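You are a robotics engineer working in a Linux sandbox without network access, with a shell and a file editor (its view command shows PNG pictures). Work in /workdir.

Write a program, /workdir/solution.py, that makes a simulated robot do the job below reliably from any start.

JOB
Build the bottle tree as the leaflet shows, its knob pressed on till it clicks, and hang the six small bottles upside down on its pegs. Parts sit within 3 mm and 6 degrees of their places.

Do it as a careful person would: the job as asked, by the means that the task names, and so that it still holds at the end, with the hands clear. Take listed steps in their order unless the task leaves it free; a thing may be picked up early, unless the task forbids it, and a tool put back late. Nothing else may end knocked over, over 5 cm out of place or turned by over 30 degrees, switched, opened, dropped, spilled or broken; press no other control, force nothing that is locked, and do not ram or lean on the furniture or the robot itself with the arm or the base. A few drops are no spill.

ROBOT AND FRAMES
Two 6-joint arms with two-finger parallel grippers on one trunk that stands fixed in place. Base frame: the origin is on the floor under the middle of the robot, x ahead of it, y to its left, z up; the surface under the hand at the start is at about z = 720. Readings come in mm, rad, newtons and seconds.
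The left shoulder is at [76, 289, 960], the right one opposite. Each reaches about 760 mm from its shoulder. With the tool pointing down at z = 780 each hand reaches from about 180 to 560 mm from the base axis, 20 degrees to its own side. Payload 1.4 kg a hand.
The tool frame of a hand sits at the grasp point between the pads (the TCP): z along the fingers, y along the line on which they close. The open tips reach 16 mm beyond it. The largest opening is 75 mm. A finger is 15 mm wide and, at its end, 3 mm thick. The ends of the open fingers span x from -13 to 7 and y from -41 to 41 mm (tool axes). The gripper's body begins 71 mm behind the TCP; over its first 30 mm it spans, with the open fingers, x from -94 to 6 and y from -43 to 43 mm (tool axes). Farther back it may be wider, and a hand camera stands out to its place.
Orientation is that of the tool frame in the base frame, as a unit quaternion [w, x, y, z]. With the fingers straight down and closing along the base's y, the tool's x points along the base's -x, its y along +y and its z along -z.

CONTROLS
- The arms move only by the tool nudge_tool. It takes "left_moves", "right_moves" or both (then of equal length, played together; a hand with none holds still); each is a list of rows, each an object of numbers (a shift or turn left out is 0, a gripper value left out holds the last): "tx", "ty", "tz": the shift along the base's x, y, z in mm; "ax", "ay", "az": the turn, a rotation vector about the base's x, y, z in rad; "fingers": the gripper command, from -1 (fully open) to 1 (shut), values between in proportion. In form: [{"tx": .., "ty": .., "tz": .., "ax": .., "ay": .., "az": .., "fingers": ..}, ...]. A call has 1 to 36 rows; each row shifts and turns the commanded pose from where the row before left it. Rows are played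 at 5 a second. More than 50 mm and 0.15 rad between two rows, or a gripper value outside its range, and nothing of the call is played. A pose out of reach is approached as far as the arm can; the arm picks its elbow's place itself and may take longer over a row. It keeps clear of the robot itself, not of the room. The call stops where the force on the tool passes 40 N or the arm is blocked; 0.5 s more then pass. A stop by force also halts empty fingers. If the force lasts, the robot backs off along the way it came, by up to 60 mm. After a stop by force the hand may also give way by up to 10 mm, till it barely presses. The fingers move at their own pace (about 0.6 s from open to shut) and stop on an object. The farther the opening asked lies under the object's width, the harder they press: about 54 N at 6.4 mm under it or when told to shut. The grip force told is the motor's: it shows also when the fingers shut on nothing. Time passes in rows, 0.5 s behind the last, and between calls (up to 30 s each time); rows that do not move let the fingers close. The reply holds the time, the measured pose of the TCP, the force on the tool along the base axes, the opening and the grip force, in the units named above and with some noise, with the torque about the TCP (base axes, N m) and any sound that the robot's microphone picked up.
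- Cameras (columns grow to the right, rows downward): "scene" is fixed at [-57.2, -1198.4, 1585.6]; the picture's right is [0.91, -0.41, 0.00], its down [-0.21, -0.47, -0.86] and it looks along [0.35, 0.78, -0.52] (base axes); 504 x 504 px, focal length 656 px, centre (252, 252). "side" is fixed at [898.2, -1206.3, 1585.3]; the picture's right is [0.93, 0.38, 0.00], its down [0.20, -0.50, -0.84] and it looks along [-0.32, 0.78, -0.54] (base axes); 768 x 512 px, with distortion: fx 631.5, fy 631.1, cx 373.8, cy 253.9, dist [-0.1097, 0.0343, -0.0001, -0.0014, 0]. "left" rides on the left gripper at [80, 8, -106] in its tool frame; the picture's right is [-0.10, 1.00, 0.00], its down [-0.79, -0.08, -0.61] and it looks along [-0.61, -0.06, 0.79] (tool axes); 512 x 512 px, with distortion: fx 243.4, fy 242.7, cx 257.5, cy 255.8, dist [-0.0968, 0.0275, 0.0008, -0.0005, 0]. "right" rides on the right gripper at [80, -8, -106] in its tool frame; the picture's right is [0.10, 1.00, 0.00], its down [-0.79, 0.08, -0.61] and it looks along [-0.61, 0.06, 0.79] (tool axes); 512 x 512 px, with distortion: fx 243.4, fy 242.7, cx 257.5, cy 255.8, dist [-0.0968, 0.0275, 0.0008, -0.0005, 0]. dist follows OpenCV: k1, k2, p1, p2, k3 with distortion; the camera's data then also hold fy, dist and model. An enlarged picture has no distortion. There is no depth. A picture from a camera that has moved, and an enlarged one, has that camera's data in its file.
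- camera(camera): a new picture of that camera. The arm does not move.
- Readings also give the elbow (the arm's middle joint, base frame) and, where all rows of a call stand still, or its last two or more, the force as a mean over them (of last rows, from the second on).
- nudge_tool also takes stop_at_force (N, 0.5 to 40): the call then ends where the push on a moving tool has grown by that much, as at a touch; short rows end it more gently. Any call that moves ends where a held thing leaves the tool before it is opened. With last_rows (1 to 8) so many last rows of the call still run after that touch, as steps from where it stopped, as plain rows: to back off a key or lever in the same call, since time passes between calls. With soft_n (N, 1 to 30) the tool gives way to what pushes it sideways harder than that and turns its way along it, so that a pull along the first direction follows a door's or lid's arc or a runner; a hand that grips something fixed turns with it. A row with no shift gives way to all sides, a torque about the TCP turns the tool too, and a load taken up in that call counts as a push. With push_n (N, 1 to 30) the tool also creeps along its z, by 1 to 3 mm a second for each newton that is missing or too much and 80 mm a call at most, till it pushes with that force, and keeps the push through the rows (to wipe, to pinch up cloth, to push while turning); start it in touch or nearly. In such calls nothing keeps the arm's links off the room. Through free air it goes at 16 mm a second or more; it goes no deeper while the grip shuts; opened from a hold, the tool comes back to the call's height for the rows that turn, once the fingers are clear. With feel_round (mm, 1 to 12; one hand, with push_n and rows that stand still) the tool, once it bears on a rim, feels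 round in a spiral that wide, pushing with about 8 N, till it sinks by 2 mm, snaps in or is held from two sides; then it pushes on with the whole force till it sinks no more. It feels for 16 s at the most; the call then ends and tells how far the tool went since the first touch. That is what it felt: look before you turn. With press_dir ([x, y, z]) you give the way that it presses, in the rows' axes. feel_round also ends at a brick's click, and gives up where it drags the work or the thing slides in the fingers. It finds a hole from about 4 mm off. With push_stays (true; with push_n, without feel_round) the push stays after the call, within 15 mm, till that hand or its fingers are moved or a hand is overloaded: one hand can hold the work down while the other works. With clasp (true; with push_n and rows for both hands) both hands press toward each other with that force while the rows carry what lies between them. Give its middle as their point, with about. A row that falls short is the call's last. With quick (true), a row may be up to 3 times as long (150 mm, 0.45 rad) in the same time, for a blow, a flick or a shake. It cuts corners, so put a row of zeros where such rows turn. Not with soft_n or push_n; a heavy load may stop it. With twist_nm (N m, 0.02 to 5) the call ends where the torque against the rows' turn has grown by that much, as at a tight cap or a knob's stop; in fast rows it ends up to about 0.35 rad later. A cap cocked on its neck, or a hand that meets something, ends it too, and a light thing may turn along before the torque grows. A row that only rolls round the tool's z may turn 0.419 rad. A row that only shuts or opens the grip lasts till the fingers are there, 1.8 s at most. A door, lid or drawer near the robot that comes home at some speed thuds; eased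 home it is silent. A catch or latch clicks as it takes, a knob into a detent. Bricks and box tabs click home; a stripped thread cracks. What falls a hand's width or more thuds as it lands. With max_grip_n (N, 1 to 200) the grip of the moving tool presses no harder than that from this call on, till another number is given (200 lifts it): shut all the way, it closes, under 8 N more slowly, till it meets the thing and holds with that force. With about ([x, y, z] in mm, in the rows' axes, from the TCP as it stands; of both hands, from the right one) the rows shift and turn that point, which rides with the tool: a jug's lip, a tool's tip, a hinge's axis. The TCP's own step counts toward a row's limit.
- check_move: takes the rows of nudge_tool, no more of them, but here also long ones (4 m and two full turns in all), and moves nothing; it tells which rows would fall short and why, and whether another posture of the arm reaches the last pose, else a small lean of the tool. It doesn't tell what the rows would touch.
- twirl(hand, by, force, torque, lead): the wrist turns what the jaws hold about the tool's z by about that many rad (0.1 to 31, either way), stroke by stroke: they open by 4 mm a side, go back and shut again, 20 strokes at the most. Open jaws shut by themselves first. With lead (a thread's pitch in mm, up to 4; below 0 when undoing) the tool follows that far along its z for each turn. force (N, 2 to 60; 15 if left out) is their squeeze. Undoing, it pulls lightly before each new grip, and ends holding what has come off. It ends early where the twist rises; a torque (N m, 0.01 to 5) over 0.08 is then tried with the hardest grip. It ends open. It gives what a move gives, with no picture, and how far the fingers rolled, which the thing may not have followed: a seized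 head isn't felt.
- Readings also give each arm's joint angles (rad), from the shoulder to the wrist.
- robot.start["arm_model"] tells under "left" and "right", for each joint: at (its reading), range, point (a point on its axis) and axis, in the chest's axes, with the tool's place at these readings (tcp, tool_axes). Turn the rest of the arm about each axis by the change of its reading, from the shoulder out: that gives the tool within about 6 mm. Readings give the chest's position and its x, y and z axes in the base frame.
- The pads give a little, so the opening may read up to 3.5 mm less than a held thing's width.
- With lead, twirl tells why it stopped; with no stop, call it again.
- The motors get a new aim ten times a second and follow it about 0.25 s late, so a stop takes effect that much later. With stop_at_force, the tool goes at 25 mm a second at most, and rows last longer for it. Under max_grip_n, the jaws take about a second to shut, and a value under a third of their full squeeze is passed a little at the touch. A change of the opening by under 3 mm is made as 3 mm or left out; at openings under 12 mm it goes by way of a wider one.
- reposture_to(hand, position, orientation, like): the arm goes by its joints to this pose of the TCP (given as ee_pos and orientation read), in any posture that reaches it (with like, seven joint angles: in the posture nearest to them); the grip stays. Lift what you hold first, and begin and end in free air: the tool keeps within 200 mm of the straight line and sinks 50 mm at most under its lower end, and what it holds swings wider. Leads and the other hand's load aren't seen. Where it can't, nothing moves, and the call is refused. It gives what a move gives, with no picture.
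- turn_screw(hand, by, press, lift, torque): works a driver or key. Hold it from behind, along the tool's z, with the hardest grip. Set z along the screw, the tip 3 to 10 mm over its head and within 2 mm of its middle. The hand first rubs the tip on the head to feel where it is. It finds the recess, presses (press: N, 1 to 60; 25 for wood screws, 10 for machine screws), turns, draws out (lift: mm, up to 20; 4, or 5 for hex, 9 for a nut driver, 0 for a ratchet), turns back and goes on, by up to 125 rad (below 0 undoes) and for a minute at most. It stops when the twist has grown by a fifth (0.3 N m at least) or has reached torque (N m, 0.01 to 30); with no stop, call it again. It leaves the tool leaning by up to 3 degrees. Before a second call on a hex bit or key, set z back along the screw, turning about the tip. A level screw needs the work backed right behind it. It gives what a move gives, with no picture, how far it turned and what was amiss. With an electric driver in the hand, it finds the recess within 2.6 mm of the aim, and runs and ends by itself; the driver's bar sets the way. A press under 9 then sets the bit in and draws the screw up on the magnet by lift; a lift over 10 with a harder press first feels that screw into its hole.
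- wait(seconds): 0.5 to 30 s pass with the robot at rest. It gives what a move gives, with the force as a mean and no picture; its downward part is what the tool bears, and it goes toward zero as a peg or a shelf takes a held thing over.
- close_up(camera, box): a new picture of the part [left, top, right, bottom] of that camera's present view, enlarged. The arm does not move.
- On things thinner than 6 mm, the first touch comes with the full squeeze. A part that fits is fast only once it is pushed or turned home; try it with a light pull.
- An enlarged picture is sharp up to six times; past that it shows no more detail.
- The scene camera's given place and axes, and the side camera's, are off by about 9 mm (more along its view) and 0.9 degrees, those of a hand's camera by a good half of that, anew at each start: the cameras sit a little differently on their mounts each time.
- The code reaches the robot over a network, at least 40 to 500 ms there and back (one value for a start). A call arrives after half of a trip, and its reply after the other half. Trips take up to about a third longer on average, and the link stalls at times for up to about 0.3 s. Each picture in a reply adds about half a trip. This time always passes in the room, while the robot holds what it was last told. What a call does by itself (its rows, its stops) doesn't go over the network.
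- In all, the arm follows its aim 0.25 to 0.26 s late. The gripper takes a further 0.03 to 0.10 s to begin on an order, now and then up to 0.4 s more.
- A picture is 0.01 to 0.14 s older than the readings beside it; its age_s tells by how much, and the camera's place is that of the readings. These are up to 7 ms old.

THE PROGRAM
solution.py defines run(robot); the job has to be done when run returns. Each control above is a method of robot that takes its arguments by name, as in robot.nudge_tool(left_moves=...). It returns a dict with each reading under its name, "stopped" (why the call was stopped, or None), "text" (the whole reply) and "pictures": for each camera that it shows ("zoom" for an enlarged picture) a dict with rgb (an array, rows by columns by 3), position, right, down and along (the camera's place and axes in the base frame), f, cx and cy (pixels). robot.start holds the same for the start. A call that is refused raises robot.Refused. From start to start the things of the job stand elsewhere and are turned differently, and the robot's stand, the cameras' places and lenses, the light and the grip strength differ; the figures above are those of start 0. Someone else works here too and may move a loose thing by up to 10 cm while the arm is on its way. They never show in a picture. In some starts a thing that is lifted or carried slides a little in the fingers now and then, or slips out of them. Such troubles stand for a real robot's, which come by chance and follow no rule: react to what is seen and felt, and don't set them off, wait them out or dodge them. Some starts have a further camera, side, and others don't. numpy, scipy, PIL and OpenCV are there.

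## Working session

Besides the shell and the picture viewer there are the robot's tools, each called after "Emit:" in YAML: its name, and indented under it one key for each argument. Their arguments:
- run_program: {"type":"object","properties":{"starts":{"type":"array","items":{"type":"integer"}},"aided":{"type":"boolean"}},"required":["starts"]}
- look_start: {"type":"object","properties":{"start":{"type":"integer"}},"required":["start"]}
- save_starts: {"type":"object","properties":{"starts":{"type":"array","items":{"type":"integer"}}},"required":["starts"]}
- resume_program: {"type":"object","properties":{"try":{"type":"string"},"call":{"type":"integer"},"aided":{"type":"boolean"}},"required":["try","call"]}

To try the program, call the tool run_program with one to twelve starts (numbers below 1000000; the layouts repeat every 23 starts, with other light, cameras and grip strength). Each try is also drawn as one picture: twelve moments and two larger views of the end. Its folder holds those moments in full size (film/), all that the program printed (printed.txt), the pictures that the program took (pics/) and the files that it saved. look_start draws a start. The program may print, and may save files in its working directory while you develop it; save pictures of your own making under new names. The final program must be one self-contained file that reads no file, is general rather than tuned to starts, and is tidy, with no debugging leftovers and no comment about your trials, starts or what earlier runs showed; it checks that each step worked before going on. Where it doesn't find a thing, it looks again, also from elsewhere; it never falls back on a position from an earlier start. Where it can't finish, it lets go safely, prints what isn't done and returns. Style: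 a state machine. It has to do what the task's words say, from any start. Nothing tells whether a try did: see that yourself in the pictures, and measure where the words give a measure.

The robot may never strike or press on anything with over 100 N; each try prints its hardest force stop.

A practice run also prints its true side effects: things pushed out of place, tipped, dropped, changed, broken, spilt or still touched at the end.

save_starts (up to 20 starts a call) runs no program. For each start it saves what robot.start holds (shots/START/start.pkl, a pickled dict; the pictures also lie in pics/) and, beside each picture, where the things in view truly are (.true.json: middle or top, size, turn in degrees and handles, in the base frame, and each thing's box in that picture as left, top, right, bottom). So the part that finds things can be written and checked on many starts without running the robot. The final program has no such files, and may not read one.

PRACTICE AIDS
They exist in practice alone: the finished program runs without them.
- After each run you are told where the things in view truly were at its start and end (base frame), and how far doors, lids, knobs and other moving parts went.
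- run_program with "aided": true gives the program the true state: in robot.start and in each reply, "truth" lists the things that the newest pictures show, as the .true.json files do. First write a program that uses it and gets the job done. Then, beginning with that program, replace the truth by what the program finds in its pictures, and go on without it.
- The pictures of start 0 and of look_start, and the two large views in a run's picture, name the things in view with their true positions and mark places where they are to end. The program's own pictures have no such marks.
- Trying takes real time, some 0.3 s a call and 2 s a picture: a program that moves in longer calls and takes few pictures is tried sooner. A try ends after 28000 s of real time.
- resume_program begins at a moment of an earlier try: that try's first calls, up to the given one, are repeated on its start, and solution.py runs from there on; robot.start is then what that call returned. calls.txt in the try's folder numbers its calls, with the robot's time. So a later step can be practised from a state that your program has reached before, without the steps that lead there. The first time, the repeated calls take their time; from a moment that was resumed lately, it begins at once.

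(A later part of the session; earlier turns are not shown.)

```bash
cd /workdir && cat src/6_arms.py src/debug.py tools/build.py
```

```text
# ----------------------------------------------------------------------------------------- arms

class Setback(Exception):
    """A step did not go as planned."""


ROW_KEYS = ('tx', 'ty', 'tz', 'ax', 'ay', 'az')
ROW_LIMIT, ROWS_A_CALL = (49.0, 0.148), 36
BRISK, CAREFUL, SLOW = (42.0, 0.125), (18.0, 0.08), (7.0, 0.04)
STIFFNESS = np.array([80.0, 80.0, 80.0, 20.0, 10.0, 10.0])
IDLE_BAND, FRICTION = np.array([0.008, 0.010, 0.010, 0.019, 0.017, 0.016]), 0.144
STEP_SCATTER = np.array([0.0025, 0.006, 0.007, 0.007, 0.004, 0.004])
BACKLASH = 0.0023
JOINT_SETS = (np.arange(64)[:, None] >> np.arange(6)) % 2


def tool_steps(hand, path):
    """Shift and turn of the tool, in the base's axes, between neighbours on a path of joint angles."""
    T = tool_pose(hand, path)
    turns = Rotation.from_matrix(T[1:, :3, :3] @ np.swapaxes(T[:-1, :3, :3], 1, 2)).as_rotvec()
    return np.hstack([np.diff(T[:, :3, 3], axis=0), turns])


def duration(steps, speed):
    return np.maximum(norm(steps[:, :3]) / speed[0], norm(steps[:, 3:]) / speed[1])


def paced(hand, corners, speed):
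    """A point for each row along a path through the corners, easing in and out."""
    path = np.vstack([np.linspace(a, b, 12) for a, b in zip(corners, corners[1:])])
    rows = np.maximum(duration(tool_steps(hand, path), speed), np.abs(np.diff(path, axis=0)).max(1) / 0.16)
    along = np.r_[0, np.cumsum(rows + 1e-9)]
    count = np.arange(1, int(along[-1]) + 4)
    pace = np.cumsum(np.minimum(np.minimum(count, count[::-1]) / 2.5, 1))
    return np.column_stack([np.interp(pace / pace[-1] * along[-1], along, joint) for joint in path.T])


class Arm:
    """One arm in the joint angles of its readings.

    A joint comes to rest short of its aim, by a droop and by a friction band against its way.
    Both are learned from the moves and added to the aims.
    """

    def __init__(self, arms, hand):
        self.arms, self.hand = arms, hand
        self.q = joints_for(hand, read_pose(hand, arms.reply))[0]
        self.aim, self.aim_known = self.q, False
        self.sense, self.droop, self.band = np.zeros(6), np.zeros(6), IDLE_BAND
        self.load = 0.0

    @property
    def opening(self):
        return self.arms.reply[self.hand + '_gripper_width']

    @property
    def grip(self):
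        return self.arms.reply[self.hand + '_grip_force']

    def read(self):
        q = joints_for(self.hand, read_pose(self.hand, self.arms.reply))[0]
        self.sense = np.clip(self.sense + (q - self.q) / BACKLASH, -1, 1)
        self.q = q

    def push_aims(self, q, force, point):
        """What to add to the aims for a force in N at a point."""
        return np.r_[force, np.cross(point, force)] @ joint_steps(self.hand, q) / 1000 / STIFFNESS

    def aims_for(self, q, way):
        band = self.band + FRICTION * np.abs(gravity_torques(self.hand, q, self.load)) / STIFFNESS
        lift = self.push_aims(q, 9.81 * self.load * UP, tool_pose(self.hand, q)[:3, 3])
        return q + self.droop + way * band + lift

    def play(self, aims, opening=None):
        """Sends the aims as rows; a stop raises a Setback."""
        rows = []
        for aim in aims:
            count = 1
            while duration(steps := tool_steps(self.hand, np.linspace(self.aim, aim, count + 1)), ROW_LIMIT).max() > 1:
                count += 1
            rows += [dict(zip(ROW_KEYS, map(float, step))) for step in steps]
            self.aim = aim
        if opening is not None:
            rows[0]['fingers'] = float(1 - 2 * opening / OPEN)
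        self.aim_known = False
        for first in range(0, len(rows), ROWS_A_CALL):
            reply = self.arms.call('nudge_tool', **{self.hand + '_moves': rows[first:first + ROWS_A_CALL]})
            if reply['stopped']:
                raise Setback(f'the {self.hand} arm stopped: {reply["stopped"]}')
        self.aim_known = True

    def follow(self, path, opening=None, free=True, extra=0):
        """Moves through the points of a path, one a row; extra is added to their aims."""
        way = np.clip((path[min(2, len(path) - 1)] - self.q) / 0.001, -1, 1)
        aims = [self.aims_for(self.q, 0.8 * way)]
        for before, q, more in zip([self.q, *path], path, np.broadcast_to(extra, np.shape(path))):
            way = np.clip(way + (q - before) / 0.001, -1, 1)
            aims.append(self.aims_for(q, way) + more)
        far = np.abs(path - self.q).max() > 0.05
        self.play(aims, opening)
        if free:
            short = np.clip(path[-1] - self.q, -0.02, 0.02) * (np.abs(way) == 1)
            self.droop = self.droop + 0.08 * short
            self.band = np.clip(self.band + 0.06 * short * way, 0.3 * IDLE_BAND, 2.5 * IDLE_BAND)
            if far:
                self.sense = np.where(np.abs(way) == 1, way, self.sense)
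                self.arms.report()

    def relax(self):
        """Takes off whatever force the aims put on the work."""
        self.play(np.linspace(self.aim, self.aims_for(self.q, 0), 3)[1:])

    def set_fingers(self, opening):
        self.play([self.aim], opening)
        for _ in range(3):
            before = self.opening
            if abs(before - opening) < 2 or (before > opening and self.grip > 20):
                break
            self.play([self.aim])
            if abs(self.opening - before) < 0.5:
                break

    def jump_to(self, q):
        """Goes to q by the robot's own motion, after which the aim is known again."""
        self.aim = self.aims_for(q, 0)
        T = tool_pose(self.hand, self.aim)
        x, y, z, w = map(float, Rotation.from_matrix(T[:3, :3]).as_quat())
        reply = self.arms.call('reposture_to', hand=self.hand, position=T[:3, 3].tolist(), orientation=[w, x, y, z])
        if reply['stopped']:
            raise Setback(f'the {self.hand} arm stopped: {reply["stopped"]}')
        self.aim_known = True


class Arms(dict):
    """Both arms, the last reply of the robot, and the belief that follows its readings."""

    def __init__(self, robot):
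        super().__init__()
        self.robot, self.reply, self.heard = robot, robot.start, ''
        self.update({hand: Arm(self, hand) for hand in SIDE})
        self.belief = Belief(self.postures())

    def call(self, control, **arguments):
        try:
            self.reply = getattr(self.robot, control)(**arguments)
        except self.robot.Refused as refusal:
            raise Setback(f'the robot refused a move: {refusal}') from refusal
        self.heard += str(self.reply.get('heard') or '')
        for arm in self.values():
            arm.read()
        self.report()
        return self.reply

    def postures(self):
        return {hand: Posture(arm.q, arm.sense, arm.opening, arm.load) for hand, arm in self.items()}

    def report(self):
        self.belief.visit(self.postures())


class Motion:
    """Moves the arms to true poses, as far as the belief knows them."""

    def __init__(self, arms, planner):
        self.arms, self.belief, self.planner = arms, arms.belief, planner

    def as_read(self, hand, path):
        arm, belief = self.arms[hand], self.belief
        sense, result = arm.sense, []
        for before, q in zip([belief.joints[hand], *path], path):
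            sense = np.clip(sense + (q - before) / BACKLASH, -1, 1)
            result.append(q - belief.error_terms(hand, Posture(q, sense, 0, arm.load)) @ belief.errors[hand])
        return np.array(result)

    @staticmethod
    def joints(hand, poses):
        q, room = joints_for(hand, poses)
        if np.min(room) < 0:
            raise Setback(f'the {hand} hand cannot reach there')
        return q

    def travel(self, hand, goal, opening=None):
        arm = self.arms[hand]
        corners = self.planner.way(hand, goal, max(arm.opening, opening or 0))
        arm.follow(self.as_read(hand, paced(hand, corners, BRISK)), opening)

    def park(self, hand):
        rest = self.planner.rest(hand)
        if np.abs(self.belief.joints[hand] - rest).max() > 0.1:
            self.travel(hand, rest)

    def sweep(self, hand, poses, speed, free=True):
        corners = np.vstack([self.belief.joints[hand], self.joints(hand, poses)])
        self.arms[hand].follow(self.as_read(hand, paced(hand, corners, speed)), free=free)

    def slide(self, hand, goal, speed, free=True):
        """Moves the tool to a pose in a straight line."""
        start = self.belief.pose(hand)
        step = step_of_pose(inverse(start) @ goal)
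        self.sweep(hand, start @ pose_of_step(np.outer(np.linspace(0.2, 1, 5), step)), speed, free)

    def effects(self, hand, frame):
        """How each joint moves a frame that rides on the tool, as a small step in that frame."""
        return adjoint(inverse(self.belief.pose(hand) @ frame)) @ joint_steps(hand, self.belief.joints[hand])

    def trim(self, hand, goal, frame, weights, enough):
        """Nudges a frame that rides on the tool onto a goal, with the joints that step most surely."""
        for attempt in range(6):
            error = weights * step_of_pose(inverse(self.belief.pose(hand) @ frame) @ goal)
            effects = weights[:, None] * self.effects(hand, frame)
            moves = (np.linalg.pinv(effects * JOINT_SETS[:, None], 1e-3) @ error) * JOINT_SETS
            misses = norm(error - moves @ effects.T) ** 2 + 0.5 * JOINT_SETS @ (STEP_SCATTER * norm(effects.T)) ** 2
            move = moves[(misses + 100 * norm(moves) ** 2).argmin()]
            if norm(error) < enough * (1 + 0.12 * attempt) or not move.any():
                break
            self.arms[hand].follow(self.as_read(hand, [self.belief.joints[hand] + move]))

    def rub(self, hand, frame, centre, radius, force):
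        """Pushes a frame along its -z while the wrist takes it in a spiral round a centre nearby."""
        arm, T = self.arms[hand], self.belief.pose(hand) @ frame
        effects = self.effects(hand, frame)
        wrist = np.array([0, 0, 0, 0.7, 1, 0.5])
        sideways = wrist[:, None] * np.linalg.pinv(effects[:2] * wrist)
        ahead = -np.linalg.pinv(effects, 1e-4)[:, 2]
        row = np.arange(1, 25 if radius > 1.5 else 13)
        size = radius * np.sqrt(np.sin(np.pi * ramp(row, 0, len(row) - 2)).clip(0))
        spiral = np.outer(ramp(row, 0, 3), centre) + size[:, None] * np.c_[np.cos(row * 0.85), np.sin(row * 0.85)]
        path = arm.q + spiral @ sideways.T + np.outer(ramp(row, 0, 3) + ramp(row, len(row) - 3, len(row)), ahead)
        push = arm.push_aims(arm.q, -force * T[:3, 2], T[:3, 3])
        arm.follow(path, free=False, extra=np.outer(ramp(row, 0, 3 + force / 4), push))
# ------------------------------------------------------------------------ development only
import os, pickle, time, traceback, sys
np.set_printoptions(precision=1, suppress=True, linewidth=200)
_G = globals()
_LOG = [None]
OVERLAYS = True
RESUME = None
STOP_AT = None


def log(*a):
    if _LOG[0] is None:
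        _LOG[0] = open('log.txt', 'w')
    print(*a, file=_LOG[0], flush=True)


def _named():
    names = {k: v for k, v in _G.items() if isinstance(v, (type, Shape))}
    for s, k in KINDS.items():
        names['kind:' + s.name] = k
    return names


def save_job(job, path):
    ids = {id(v): k for k, v in _named().items()}
    ids[id(job.arms.robot)] = 'robot'

    class P(pickle.Pickler):
        def persistent_id(self, o):
            return ids.get(id(o))
    with open(path, 'wb') as f:
        P(f, 4).dump(job)


def load_job(path, robot):
    names = {**_named(), 'robot': robot}

    class U(pickle.Unpickler):
        def persistent_load(self, k):
            return names[k]
    return U(open(path, 'rb')).load()


View.__getstate__ = lambda s: {**s.__dict__, 'cache': {}}
STANDARD = ('t:', 'left', 'right', 'chest', 'truth')


class Tap:
    def __init__(self, robot, first=0):
        self._r, self.start, self.Refused, self.n = robot, robot.start, robot.Refused, first
        self.replies, self.truth, self.last = {0: robot.start}, {}, robot.start

    def __getattr__(self, name):
        f = getattr(self._r, name)

        def call(**kw):
            self.n += 1
            try:
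                reply = f(**kw)
            except self.Refused as e:
                log(f'  #{self.n} {name} REFUSED {e}')
                self.replies[self.n] = ('refused', str(e))
                raise
            self.replies[self.n] = {**reply, 'call': (name, kw), 'pictures': {
                k: {a: b for a, b in p.items() if a != 'rgb'} for k, p in reply.get('pictures', {}).items()}}
            if 'left_ee_pos' in reply:
                self.last = reply
                hands = [h for h in SIDE if h + '_moves' in kw or kw.get('hand') == h] or list(SIDE)
                extra = [l[:170] for l in reply['text'].split('\n') if l.strip() and not l.startswith(STANDARD)]
                log(f'  #{self.n} t{reply["t"]:.0f} {name[:5]}', *[
                    f'{h[0]}{len(kw.get(h + "_moves", ()))} p{np.array(reply[h + "_ee_pos"])} F{np.array(reply[h + "_wrist_force"])}'
                    f' w{reply[h + "_gripper_width"]} g{reply[h + "_grip_force"]}' for h in hands], *extra)
            elif reply.get('truth'):
                self.truth = reply['truth']
            return reply
        return call


def overlay(eyes, view, k=1.0, bodies=None):
    B = eyes.belief
    B.visit(view.postures)
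    im = cv2.resize(np.ascontiguousarray(view.rgb[..., ::-1]), None, fx=k, fy=k, interpolation=cv2.INTER_CUBIC)
    for b in bodies or B.things():
        o = Outline(view, b.shape, B.relation(eyes.cameras[view.camera], b)[0], eyes.blockers(view, b))
        for p, pl in zip(o.pixels, o.plain):
            cv2.circle(im, tuple(int(v) for v in ((p + .5) * k - .5) * 16), 11, (0, 255, 255) if pl else (255, 255, 0), -1, cv2.LINE_AA, 4)
    return im


def label(B, b):
    return b.shape.name.split()[-1][:4] + str([x for x in B.bodies if x.shape is b.shape].index(b))


TRUE_NAMES = {'bottle tree foot': FOOT, 'upper tier': TIER, 'top knob': KNOB, 'peg holder': HOLDER,
              'small sauce bottle': BOTTLE, 'draining peg': PEG}


def truth_error(tap, B, b):
    c = carry(B.pose(b), b.shape.middle * UP)
    near = [t for t in tap.truth or () if TRUE_NAMES.get(t['name']) is b.shape]
    if not near:
        return ''
    e = min((c - t['centre'] for t in near), key=norm)
    return 'e(%.0f,%.0f,%.0f)' % tuple(e)


def patch(cls, name):
    def deco(f):
        old = getattr(cls, name)
        setattr(cls, name, lambda *a, **k: f(old, *a, **k))
    return deco


@patch(Eyes, 'observe')
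def _observe(old, self, view, bodies, *a, **k):
    B = self.belief
    before = {b: B.pose(b) for b in bodies}
    result = old(self, view, bodies, *a, **k)
    if view is not None and len(bodies) > 1 or (view is not None and view.focal[0] > 700):
        n = self.robot.n
        log(f'  #{n} look {view.camera} f{view.focal[0]:.0f}', *[
            f'{label(B, b)}:q{f.quality:.2f}' + (f's{f.surprise:.0f}' if f.surprise > 8 else '')
            + (f'd{d:.0f}' if (d := norm(carry(B.pose(b), b.shape.middle) - carry(before[b], b.shape.middle))) > 1.5 else '')
            + (truth_error(self.robot, B, b) if b.parent in SIDE or b.shape is FOOT else '')
            for b, f in result.items()])
        if OVERLAYS:
            os.makedirs('ov', exist_ok=True)
            cv2.imwrite(f'ov/{n:03d}.jpg', overlay(self, view, bodies=bodies), [cv2.IMWRITE_JPEG_QUALITY, 92])
    return result


@patch(Eyes, 'find')
def _find(old, self, body, *a, **k):
    ok = old(self, body, *a, **k)
    T = self.belief.pose(body)
    log('  find', label(self.belief, body), ok, T[:3, 3], 'yaw %.0f up %.2f' % (yaw_of(T) / DEG, T[2, 2]))
    return ok


@patch(Motion, 'trim')
def _trim(old, self, hand, goal, frame, *a, **k):
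    def miss():
        return step_of_pose(inverse(goal) @ self.tool(hand) @ frame) * [1, 1, 1, 1 / DEG, 1 / DEG, 1 / DEG]
    before = miss()
    result = old(self, hand, goal, frame, *a, **k)
    log('  trim', before, '->', miss())
    return result


def run(robot):
    tap, t0 = Tap(robot, RESUME[1] if RESUME else 0), time.process_time()
    if RESUME:
        job = load_job(f'/workdir/runs/{RESUME[0]}/snap/{RESUME[1]:03d}.pkl', tap)
        state = getattr(job, job.debug_state)
    else:
        job = Job(tap)
        state = job.survey
    os.makedirs('snap', exist_ok=True)
    names = []
    try:
        while state:
            job.debug_state = state.__name__
            if not os.path.exists(f'snap/{tap.n:03d}.pkl'):
                save_job(job, f'snap/{tap.n:03d}.pkl')
            what = ''
            if getattr(job, 'pick', None) and state.__name__ in ('fetch', 'turn'):
                what = f'{job.pick.hand} {label(job.belief, job.pick.part)}'
            log(f'== {state.__name__} @{tap.n} t{tap.last["t"]:.0f} cpu{time.process_time() - t0:.0f}', what)
            names.append(state.__name__)
            if STOP_AT and STOP_AT(job, names):
                break
            state = job.step(state) if hasattr(job, 'step') else state()
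    except Exception:
        log(traceback.format_exc())
        print('ERROR', traceback.format_exc()[-400:])
    finally:
        pickle.dump(tap.replies, open('replies.pkl', 'wb'))
        print(f'calls {tap.n} t {tap.last["t"]:.0f} cpu {time.process_time() - t0:.0f}', {n: names.count(n) for n in dict.fromkeys(names)})
import glob,sys
def source(debug=False,upto='9'):
    files=[f for f in sorted(glob.glob('/workdir/src/[0-9]_*.py')) if f.split('/')[-1][0]<=upto]
    s=''.join(open(f).read().rstrip('\n')+'\n\n\n' for f in files)
    if debug: s+=open('/workdir/src/debug.py').read()
    return s.rstrip('\n')+'\n'
if __name__=='__main__':
    s=source('debug' in sys.argv[1:])
    for extra in sys.argv[1:]:
        if extra.endswith('.py'): s+='\n\n'+open(extra).read()
    compile(s,'solution.py','exec');open('/workdir/solution.py','w').write(s);print(s.count('\n'),'lines')
```

```bash
cd /workdir && cat src/7_planner.py
```

```text
# -------------------------------------------------------------------------------------- planning

@dataclass(eq=False)
class Hold:
    """A way to hold a part: the tool's pose in the part's frame, but for the part's symmetry."""
    grasp: np.ndarray
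    width: float
    opening: float
    cost: float
    picks: bool = True
    fits: bool = True


def grasp_at(height, lean, ahead=0.0, roll=0.0):
    """The part's axis runs so far ahead of the TCP, lean degrees from the fingers toward the camera."""
    return shift(z=height) @ spin(2, roll * DEG) @ spin(1, -lean * DEG) @ shift(z=-ahead)


@dataclass(eq=False)
class Kind:
    """How a part is handled. tip: its frame that goes ahead, along -z; depth: how far it goes on."""
    shape: Shape
    tip: np.ndarray
    depth: float
    press: float
    mass: float
    holds: list

    @property
    def spins(self):
        return spin(2, np.arange(0, 2 * np.pi - 0.01, self.shape.period or 15 * DEG))


FROM_ABOVE = ((-175, 0), (-160, 0), (-145, 0.3), (-130, 0.8), (-115, 2))
KINDS = {kind.shape: kind for kind in (
    Kind(TIER, HERE, 20, 12, 0.08, [Hold(grasp_at(80, lean, 8, roll), 48, 63, cost)
                                    for lean, cost in FROM_ABOVE for roll in (-10, 0, 10, 50, 60, 70)]),
    Kind(KNOB, HERE, 12, 24, 0.02, [Hold(grasp_at(28, lean, 3), 40, 64, cost) for lean, cost in FROM_ABOVE]),
    Kind(PEG, HERE, SOCKET_DEPTH, 12, 0.02, [Hold(grasp_at(90, lean), 15, 39, cost)
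                                             for lean, cost in ((-150, 0), (-135, 0), (-120, 0.8))]),
    Kind(BOTTLE, shift(z=BOTTLE_LENGTH) @ FLIP, PEG_LENGTH - SOCKET_DEPTH, 3, 0.12,
         [Hold(grasp_at(132, lean), 26, 52, cost, fits=False)
          for lean, cost in ((-150, 0.3), (-135, 0), (-120, 0.3), (-105, 1))]
         + [Hold(grasp_at(32, lean), 53, OPEN, cost, picks=False) for lean, cost in ((30, 0), (45, 0), (60, 0.8))]))}


@dataclass(eq=False)
class Seat:
    """A place on the tree: where the tip of its part ends, in the frame of the owner."""
    kind: Kind
    owner: Body
    frame: np.ndarray
    part: Body = None


@dataclass
class Pick:
    hand: str
    part: Body
    hold: Hold
    grasp: np.ndarray


@dataclass
class Fitting:
    """turn: by how much the tree has to be turned first; frame: the seat's, spun as the tip will be."""
    hand: str
    seat: Seat
    turn: float
    frame: np.ndarray


BACK_OFF, STAND_OFF, LIFT = 70.0, 30.0, 55.0
TRAVEL_MARGIN, LEAST_MARGIN = 28.0, 3.0
MAST = np.array([[10, 0, 1000, 0, 0, 1, 90, 0, 600]], float)
PLATFORM_FRONT, PLATFORM_TOP, LEAFLET_FRONT, LEAFLET_TOP = 135.0, 893.0, 735.0, 1060.0
RESTS = [(300, 330, 1020, -25, 60, 0), (270, 400, 1050, -30, 55, 0), (220, 480, 1090, -35, 55, 0)]
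NOTHING = (np.inf, None)


def stance(hand, x, y, z, yaw, pitch, roll):
    """Joint angles for a pose given for the left hand, in degrees, and mirrored for the right."""
    side = SIDE[hand]
    return joints_for(hand, shift(x, side * y, z) @ spin(2, side * yaw * DEG) @ spin(1, pitch * DEG)
                      @ spin(0, side * roll * DEG) @ pose(TOOL[:3, :3]))[0]


def part_balls(shape):
    """Balls that about fill a part."""
    balls = []
    for x, y, z, *axis, radius, _, half in shape.solids:
        centre, axis = np.array([x, y, z]), np.array(axis)
        size = min(radius, half)
        balls += [(*centre + along * axis, size)
                  for along in np.linspace(size - half, half - size, int(2 * (half - size) / size) + 1)]
        if radius > 10:
            across = unit(np.cross(axis, (0.6, 0.8, 0)))
            balls += [(*centre + end * (half - 3) * axis
                       + (radius - 3) * (np.cos(angle) * across + np.sin(angle) * np.cross(axis, across)), 3)
                      for end in (-1, 1) for angle in np.arange(6) * 60 * DEG]
    return np.array(balls)


def ball_gaps(balls, others):
    return (norm(balls[..., None, :3] - others[..., None, :, :3]) - others[..., None, :, 3]).min(-1)


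def cheapest(costs, clearance_of, tries=250):
    """The total cost and index of the best candidate that keeps clear; narrow gaps cost extra."""
    best = NOTHING
    for flat in np.argsort(costs, axis=None)[:tries]:
        index = np.unravel_index(flat, costs.shape)
        if costs[index] + 0.1 >= best[0]:
            break
        gap = clearance_of(*index)
        if gap > LEAST_MARGIN:
            best = min(best, (costs[index] + 5 * np.exp(-gap / 6), index), key=lambda option: option[0])
    return best


class Planner:
    """Chooses grasps, turns of the tree and ways, in the true joint angles of the belief."""

    def __init__(self, belief, foot):
        self.belief, self.foot = belief, foot
        self.random = np.random.default_rng(0)

    def turned(self, angle):
        """The motion of the tree when it is turned about its column."""
        middle = pose(place=self.belief.pose(self.foot)[:3, 3])
        return middle @ spin(2, angle) @ inverse(middle)

    def solids(self, *without, turn=0.0):
        belief, motion = self.belief, self.turned(turn)
        return np.vstack([MAST] + [
            carry_solids((motion if belief.rides_on(body, self.foot) else HERE) @ belief.pose(body), body.shape.solids)
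            for body in belief.things() if body not in without])

    def rest(self, hand):
        """Where an idle arm waits: clear of all that the tree can sweep, and with a view of it."""
        sweep = np.array([[*carry(self.belief.pose(self.foot), 160 * UP), *UP, 175, 0, 160]])
        for place in RESTS:
            q = stance(hand, *place)
            balls = arm_balls(hand, q, hand_balls(OPEN))
            if (distances(balls[:, :3], sweep) - balls[:, 3]).min() > 45:
                break
        return q

    def resting_balls(self, hand):
        return arm_balls(hand, self.rest(hand), hand_balls(OPEN))

    @staticmethod
    def clearance(hand, q, tool_balls, solids, other_arm, far=LEAFLET_FRONT):
        """The narrowest gap around an arm; far is how far ahead it may reach, short of the leaflet."""
        balls = arm_balls(hand, q, tool_balls)
        x, z = balls[..., 0], balls[..., 2]
        links = balls.shape[-2] - len(tool_balls)
        gaps = np.minimum.reduce([distances(balls[..., :3], solids), z - TABLE,
                                  np.maximum(x - PLATFORM_FRONT, z - PLATFORM_TOP),
                                  np.maximum(far - x, z - LEAFLET_TOP) + TRAVEL_MARGIN,
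                                  ball_gaps(balls, other_arm) - 6]) - balls[..., 3]
        gaps[..., :links] -= 10
        outer = balls[..., links:, :][..., tool_balls[:, 0] > 30, :]
        own = ball_gaps(outer, balls[..., :links - 3, :]) - outer[..., 3] + 15
        return np.minimum(gaps.min(-1), own.min(-1))

    def effort(self, hand, poses):
        """Joint angles for rows of tool poses, and how awkward the worst pose of each row is."""
        q, room = joints_for(hand, poses)
        read = q - self.belief.errors[hand][:6]
        room = np.minimum(room, np.minimum(read - JOINT_LOW, JOINT_HIGH - read).min(-1))
        cost = 5 * np.exp(-room.clip(0) / 0.15) + 0.6 * q[..., 4] ** 2 + 0.15 * q[..., 5] ** 2
        return q, np.where(room > 0.07, cost, np.inf).max(-1)

    def pick(self, hand, parts, hold):
        """The best way for a hand to take one of the parts in this hold."""
        belief, spins = self.belief, KINDS[parts[0].shape].spins
        places = np.array([belief.pose(part) for part in parts])
        grasps = (places[:, None] @ spins @ hold.grasp)[:, :, None]
        q, costs = self.effort(hand, np.concatenate(
            [grasps @ shift(z=-BACK_OFF * np.array([1, 0.5, 0.2, 0])), shift(z=LIFT) @ grasps], 2))
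        costs += hold.cost + norm(places[:, None, :2, 3] - belief.pose(self.foot)[:2, 3]) / 150
        solids, others = self.solids(), [self.solids(part) for part in parts]
        balls, other_arm = hand_balls(hold.opening), self.resting_balls(OTHER[hand])

        def gap(k, s):
            far = max(LEAFLET_FRONT, places[k, 0, 3] + 45)
            return min(self.clearance(hand, q[k, s, :4], balls, solids, other_arm, far).min(),
                       self.clearance(hand, q[k, s, 4], balls, others[k], other_arm, far))

        cost, index = cheapest(costs, gap)
        return (cost, Pick(hand, parts[index[0]], hold, spins[index[1]] @ hold.grasp)) if index else NOTHING

    def fitting(self, hand, seats, grasp, width, turns, part=None):
        """The best way to set a part, held so, on one of the seats, after one of the turns."""
        kind = seats[0].kind
        frames = np.array([seat.frame @ kind.spins for seat in seats])
        tips = self.turned(turns)[:, None, None] @ (np.array([self.belief.pose(seat.owner) for seat in seats])[:, None] @ frames)
        tip_to_tool = inverse(kind.tip) @ grasp
        outs = shift(z=np.array([kind.depth + STAND_OFF, kind.depth, kind.depth / 2, 0, 0]))
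        backs = shift(z=-BACK_OFF * np.array([0, 0, 0, 0, 1]))
        q, costs = self.effort(hand, tips[..., None, :, :] @ (outs @ tip_to_tool @ backs))
        costs += ((turns != 0) * 2.5 + 1.2 * np.abs(turns))[:, None, None]
        balls, other_arm = hand_balls(width + 14), self.resting_balls(OTHER[hand])
        entry, eye = inverse(tip_to_tool)[:3, 3], np.array([80, 0, -106])
        sight = np.c_[eye + np.outer(np.linspace(0.2, 0.75, 8), entry - eye), np.full(8, -4)]
        solids = {}

        def gap(t, k, s):
            if t not in solids:
                solids[t] = self.solids(part, turn=turns[t])
            return min(self.clearance(hand, q[t, k, s], balls, solids[t], other_arm).min(),
                       self.clearance(hand, q[t, k, s, 1], np.vstack([balls, sight]), solids[t], other_arm))

        cost, index = cheapest(costs, gap)
        return (cost, Fitting(hand, seats[index[1]], turns[index[0]], frames[index[1:]])) if index else NOTHING

    def choose(self, parts, seats, turns):
        """The easiest pick and fitting that go together, directly or by a hand-over."""
        kind, options = seats[0].kind, []
        picks = {(hand, hold): self.pick(hand, parts, hold) for hand in SIDE for hold in kind.holds if hold.picks}
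        for hand in SIDE:
            for hold in kind.holds:
                ways = [picks.get((hand, hold), NOTHING)]
                if not hold.picks:
                    ways += [(cost + 3, pick) for (giver, _), (cost, pick) in picks.items() if giver != hand]
                cost, pick = min(ways, key=lambda way: way[0])
                if pick and hold.fits:
                    more, fitting = self.fitting(hand, seats, hold.grasp, hold.width, turns)
                    options.append((cost + more + hold.cost, pick, fitting, hold))
        cost, *plan = min(options, key=lambda option: option[0], default=(np.inf,))
        return plan if cost < np.inf else None

    def turning(self, knob, angle):
        """The grasp on the knob that gets the tree farthest toward a turn, and how far that is."""
        kind, options = KINDS[KNOB], []
        strokes = angle * np.array([1, 0.75, 0.5, 0.34, 0.2])
        turns = strokes[:, None] * np.linspace(0, 1, 6)
        solids = {}
        for hand in SIDE:
            other_arm = self.resting_balls(OTHER[hand])
            for hold in kind.holds:
                grasps = self.turned(turns)[:, None] @ (self.belief.pose(knob) @ kind.spins @ hold.grasp)[:, None]
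                q, costs = self.effort(hand, np.concatenate(
                    [grasps, grasps[:, :, [0, 0, 5, 5]] @ shift(z=-BACK_OFF * np.array([1, 0.5, 0.5, 1]))], 2))
                costs += hold.cost + 5 * (angle / strokes)[:, None] + 0.3 * (hand == 'left')

                def gap(k, s):
                    gaps = []
                    for step, poses in ((0, [0, 6, 7]), (2, [2]), (3, [3]), (5, [5, 8, 9])):
                        if (k, step) not in solids:
                            solids[k, step] = self.solids(turn=turns[k, step])
                        gaps.append(self.clearance(hand, q[k, s, poses], hand_balls(hold.opening), solids[k, step],
                                                   other_arm).min())
                    return min(gaps)

                cost, index = cheapest(costs, gap, 40)
                if index:
                    options.append((cost, Pick(hand, knob, hold, kind.spins[index[1]] @ hold.grasp), strokes[index[0]]))
        return min(options, key=lambda option: option[0])[1:] if options else None

    def meeting(self, part, wanted):
        """Joint angles for the hand that holds the part, and the pick by which the other takes it."""
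        giver, kind, count = part.parent, KINDS[part.shape], 500
        taker, uniform = OTHER[giver], self.random.uniform
        places = (shift(*uniform((340, -250, 880), (540, 250, 1180), (count, 3)).T)
                  @ spin(2, SIDE[giver] * uniform(50, 150, count) * DEG) @ spin(1, uniform(20, 110, count) * DEG)
                  @ shift(*-part.shape.middle))
        held = places[:, None] @ kind.spins
        backs = shift(z=-BACK_OFF * np.array([0, 0.5, 1]))
        given, giving = self.effort(giver, (held @ inverse(part.local))[:, :, None] @ backs)
        taken, taking = self.effort(taker, (held @ wanted.grasp)[:, :, None] @ backs)
        costs = (giving[:, :, None] + taking[:, None] + ((places[:, 2, 3] - TABLE) / 150 - places[:, 2, 2])[:, None, None])
        costs += (costs > costs.min((1, 2), keepdims=True) + 0.02) * 0.5
        solids, open_hand = self.solids(part), hand_balls(wanted.opening)
        loaded = np.vstack([hand_balls(OPEN), carry_balls(part.local, part_balls(part.shape))])

        def gap(k, g, t):
            giving_arm = arm_balls(giver, given[k, g, 0], hand_balls(OPEN))
            taking_arm = arm_balls(taker, taken[k, t, 0], open_hand)
            return min(self.clearance(giver, given[k, g], loaded, solids, self.resting_balls(taker)).min() - 20,
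                       self.clearance(taker, taken[k, t], open_hand, solids, self.resting_balls(giver) + 999).min() - 15,
                       self.clearance(taker, taken[k, t], open_hand, MAST, giving_arm).min(),
                       self.clearance(giver, given[k, g], hand_balls(OPEN), MAST, taking_arm).min())

        cost, index = cheapest(costs, gap)
        if index is None:
            raise Setback('there is no room to pass the part from hand to hand')
        return given[index[0], index[1], 0], Pick(taker, part, wanted, kind.spins[index[2] - index[1]] @ wanted.grasp)

    def way(self, hand, goal, opening):
        """Corners of a path to the goal that keeps a margin wherever its ends allow one."""
        belief = self.belief
        held = [body for body in belief.things() if body.parent == hand]
        balls = np.vstack([hand_balls(opening)] + [carry_balls(body.local, part_balls(body.shape)) for body in held])
        solids, other = self.solids(*held), OTHER[hand]
        other_arm = arm_balls(other, belief.joints[other], hand_balls(belief.postures[other].opening))
        ends = np.array([belief.joints[hand], goal])
        end_balls = arm_balls(hand, ends, balls)
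        far = max(LEAFLET_FRONT, end_balls[..., 0].max() + 10)
        end_gaps = self.clearance(hand, ends, balls, solids, other_arm, far)
        marks = np.array([(0, 0, 0, 0), (88, 0, -117, 0), (-90, 0, -60, 0)], float)

        def apart(a, b):
            return norm(arm_balls(hand, a, marks)[..., :3] - arm_balls(hand, b, marks)[..., :3]).max(-1)

        def is_clear(q, margin):
            needed = np.minimum(margin, (end_gaps - 2.5 + 0.12 * apart(q[:, None], ends)).min(1))
            return self.clearance(hand, q, balls, solids, other_arm, far) >= needed

        tools = tool_pose(hand, ends)[:, None]
        eased = np.concatenate([shift(z=np.array([50, 110, 190])) @ tools, tools @ shift(z=np.array([-50, -110])),
                                shift(x=np.array([-60, -120]), z=90) @ tools], 1).reshape(-1, 4, 4)
        nodes, blocked = ends, set()
        for margin in TRAVEL_MARGIN * np.array([1, 1, 1, 0.7, 0.5]):
            q, room = joints_for(hand, eased)
            nodes = np.vstack([nodes, q[(room > 0.08) & is_clear(q, margin)]])
            costs = apart(nodes[:, None], nodes) + 60 * norm(nodes[:, None] - nodes) + 25
            passed = set()
            for edge in blocked if margin == TRAVEL_MARGIN else ():
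                costs[edge] = costs[edge[::-1]] = np.inf
            for _ in range(150):
                lengths, previous = dijkstra(costs, indices=1, return_predecessors=True)
                if np.isinf(lengths[0]):
                    break
                route = [0]
                while route[-1] != 1:
                    route.append(previous[route[-1]])
                for edge in zip(route, route[1:]):
                    line = np.linspace(*nodes[list(edge)], int(costs[edge] / 18) + 2)
                    if edge not in passed and not is_clear(line, margin).all():
                        costs[edge] = costs[edge[::-1]] = np.inf
                        blocked.add(edge)
                        break
                    passed.add(edge)
                else:
                    return nodes[route]
            between = ends[0] + self.random.uniform(size=(30, 1)) * (ends[1] - ends[0])
            eased = (shift(*self.random.uniform((-120, -80, 0), (30, 80, 230), (30, 3)).T)
                     @ tool_pose(hand, between + self.random.normal(0, 0.15, (30, 6))))
        raise Setback(f'there is no free way for the {hand} arm')
```

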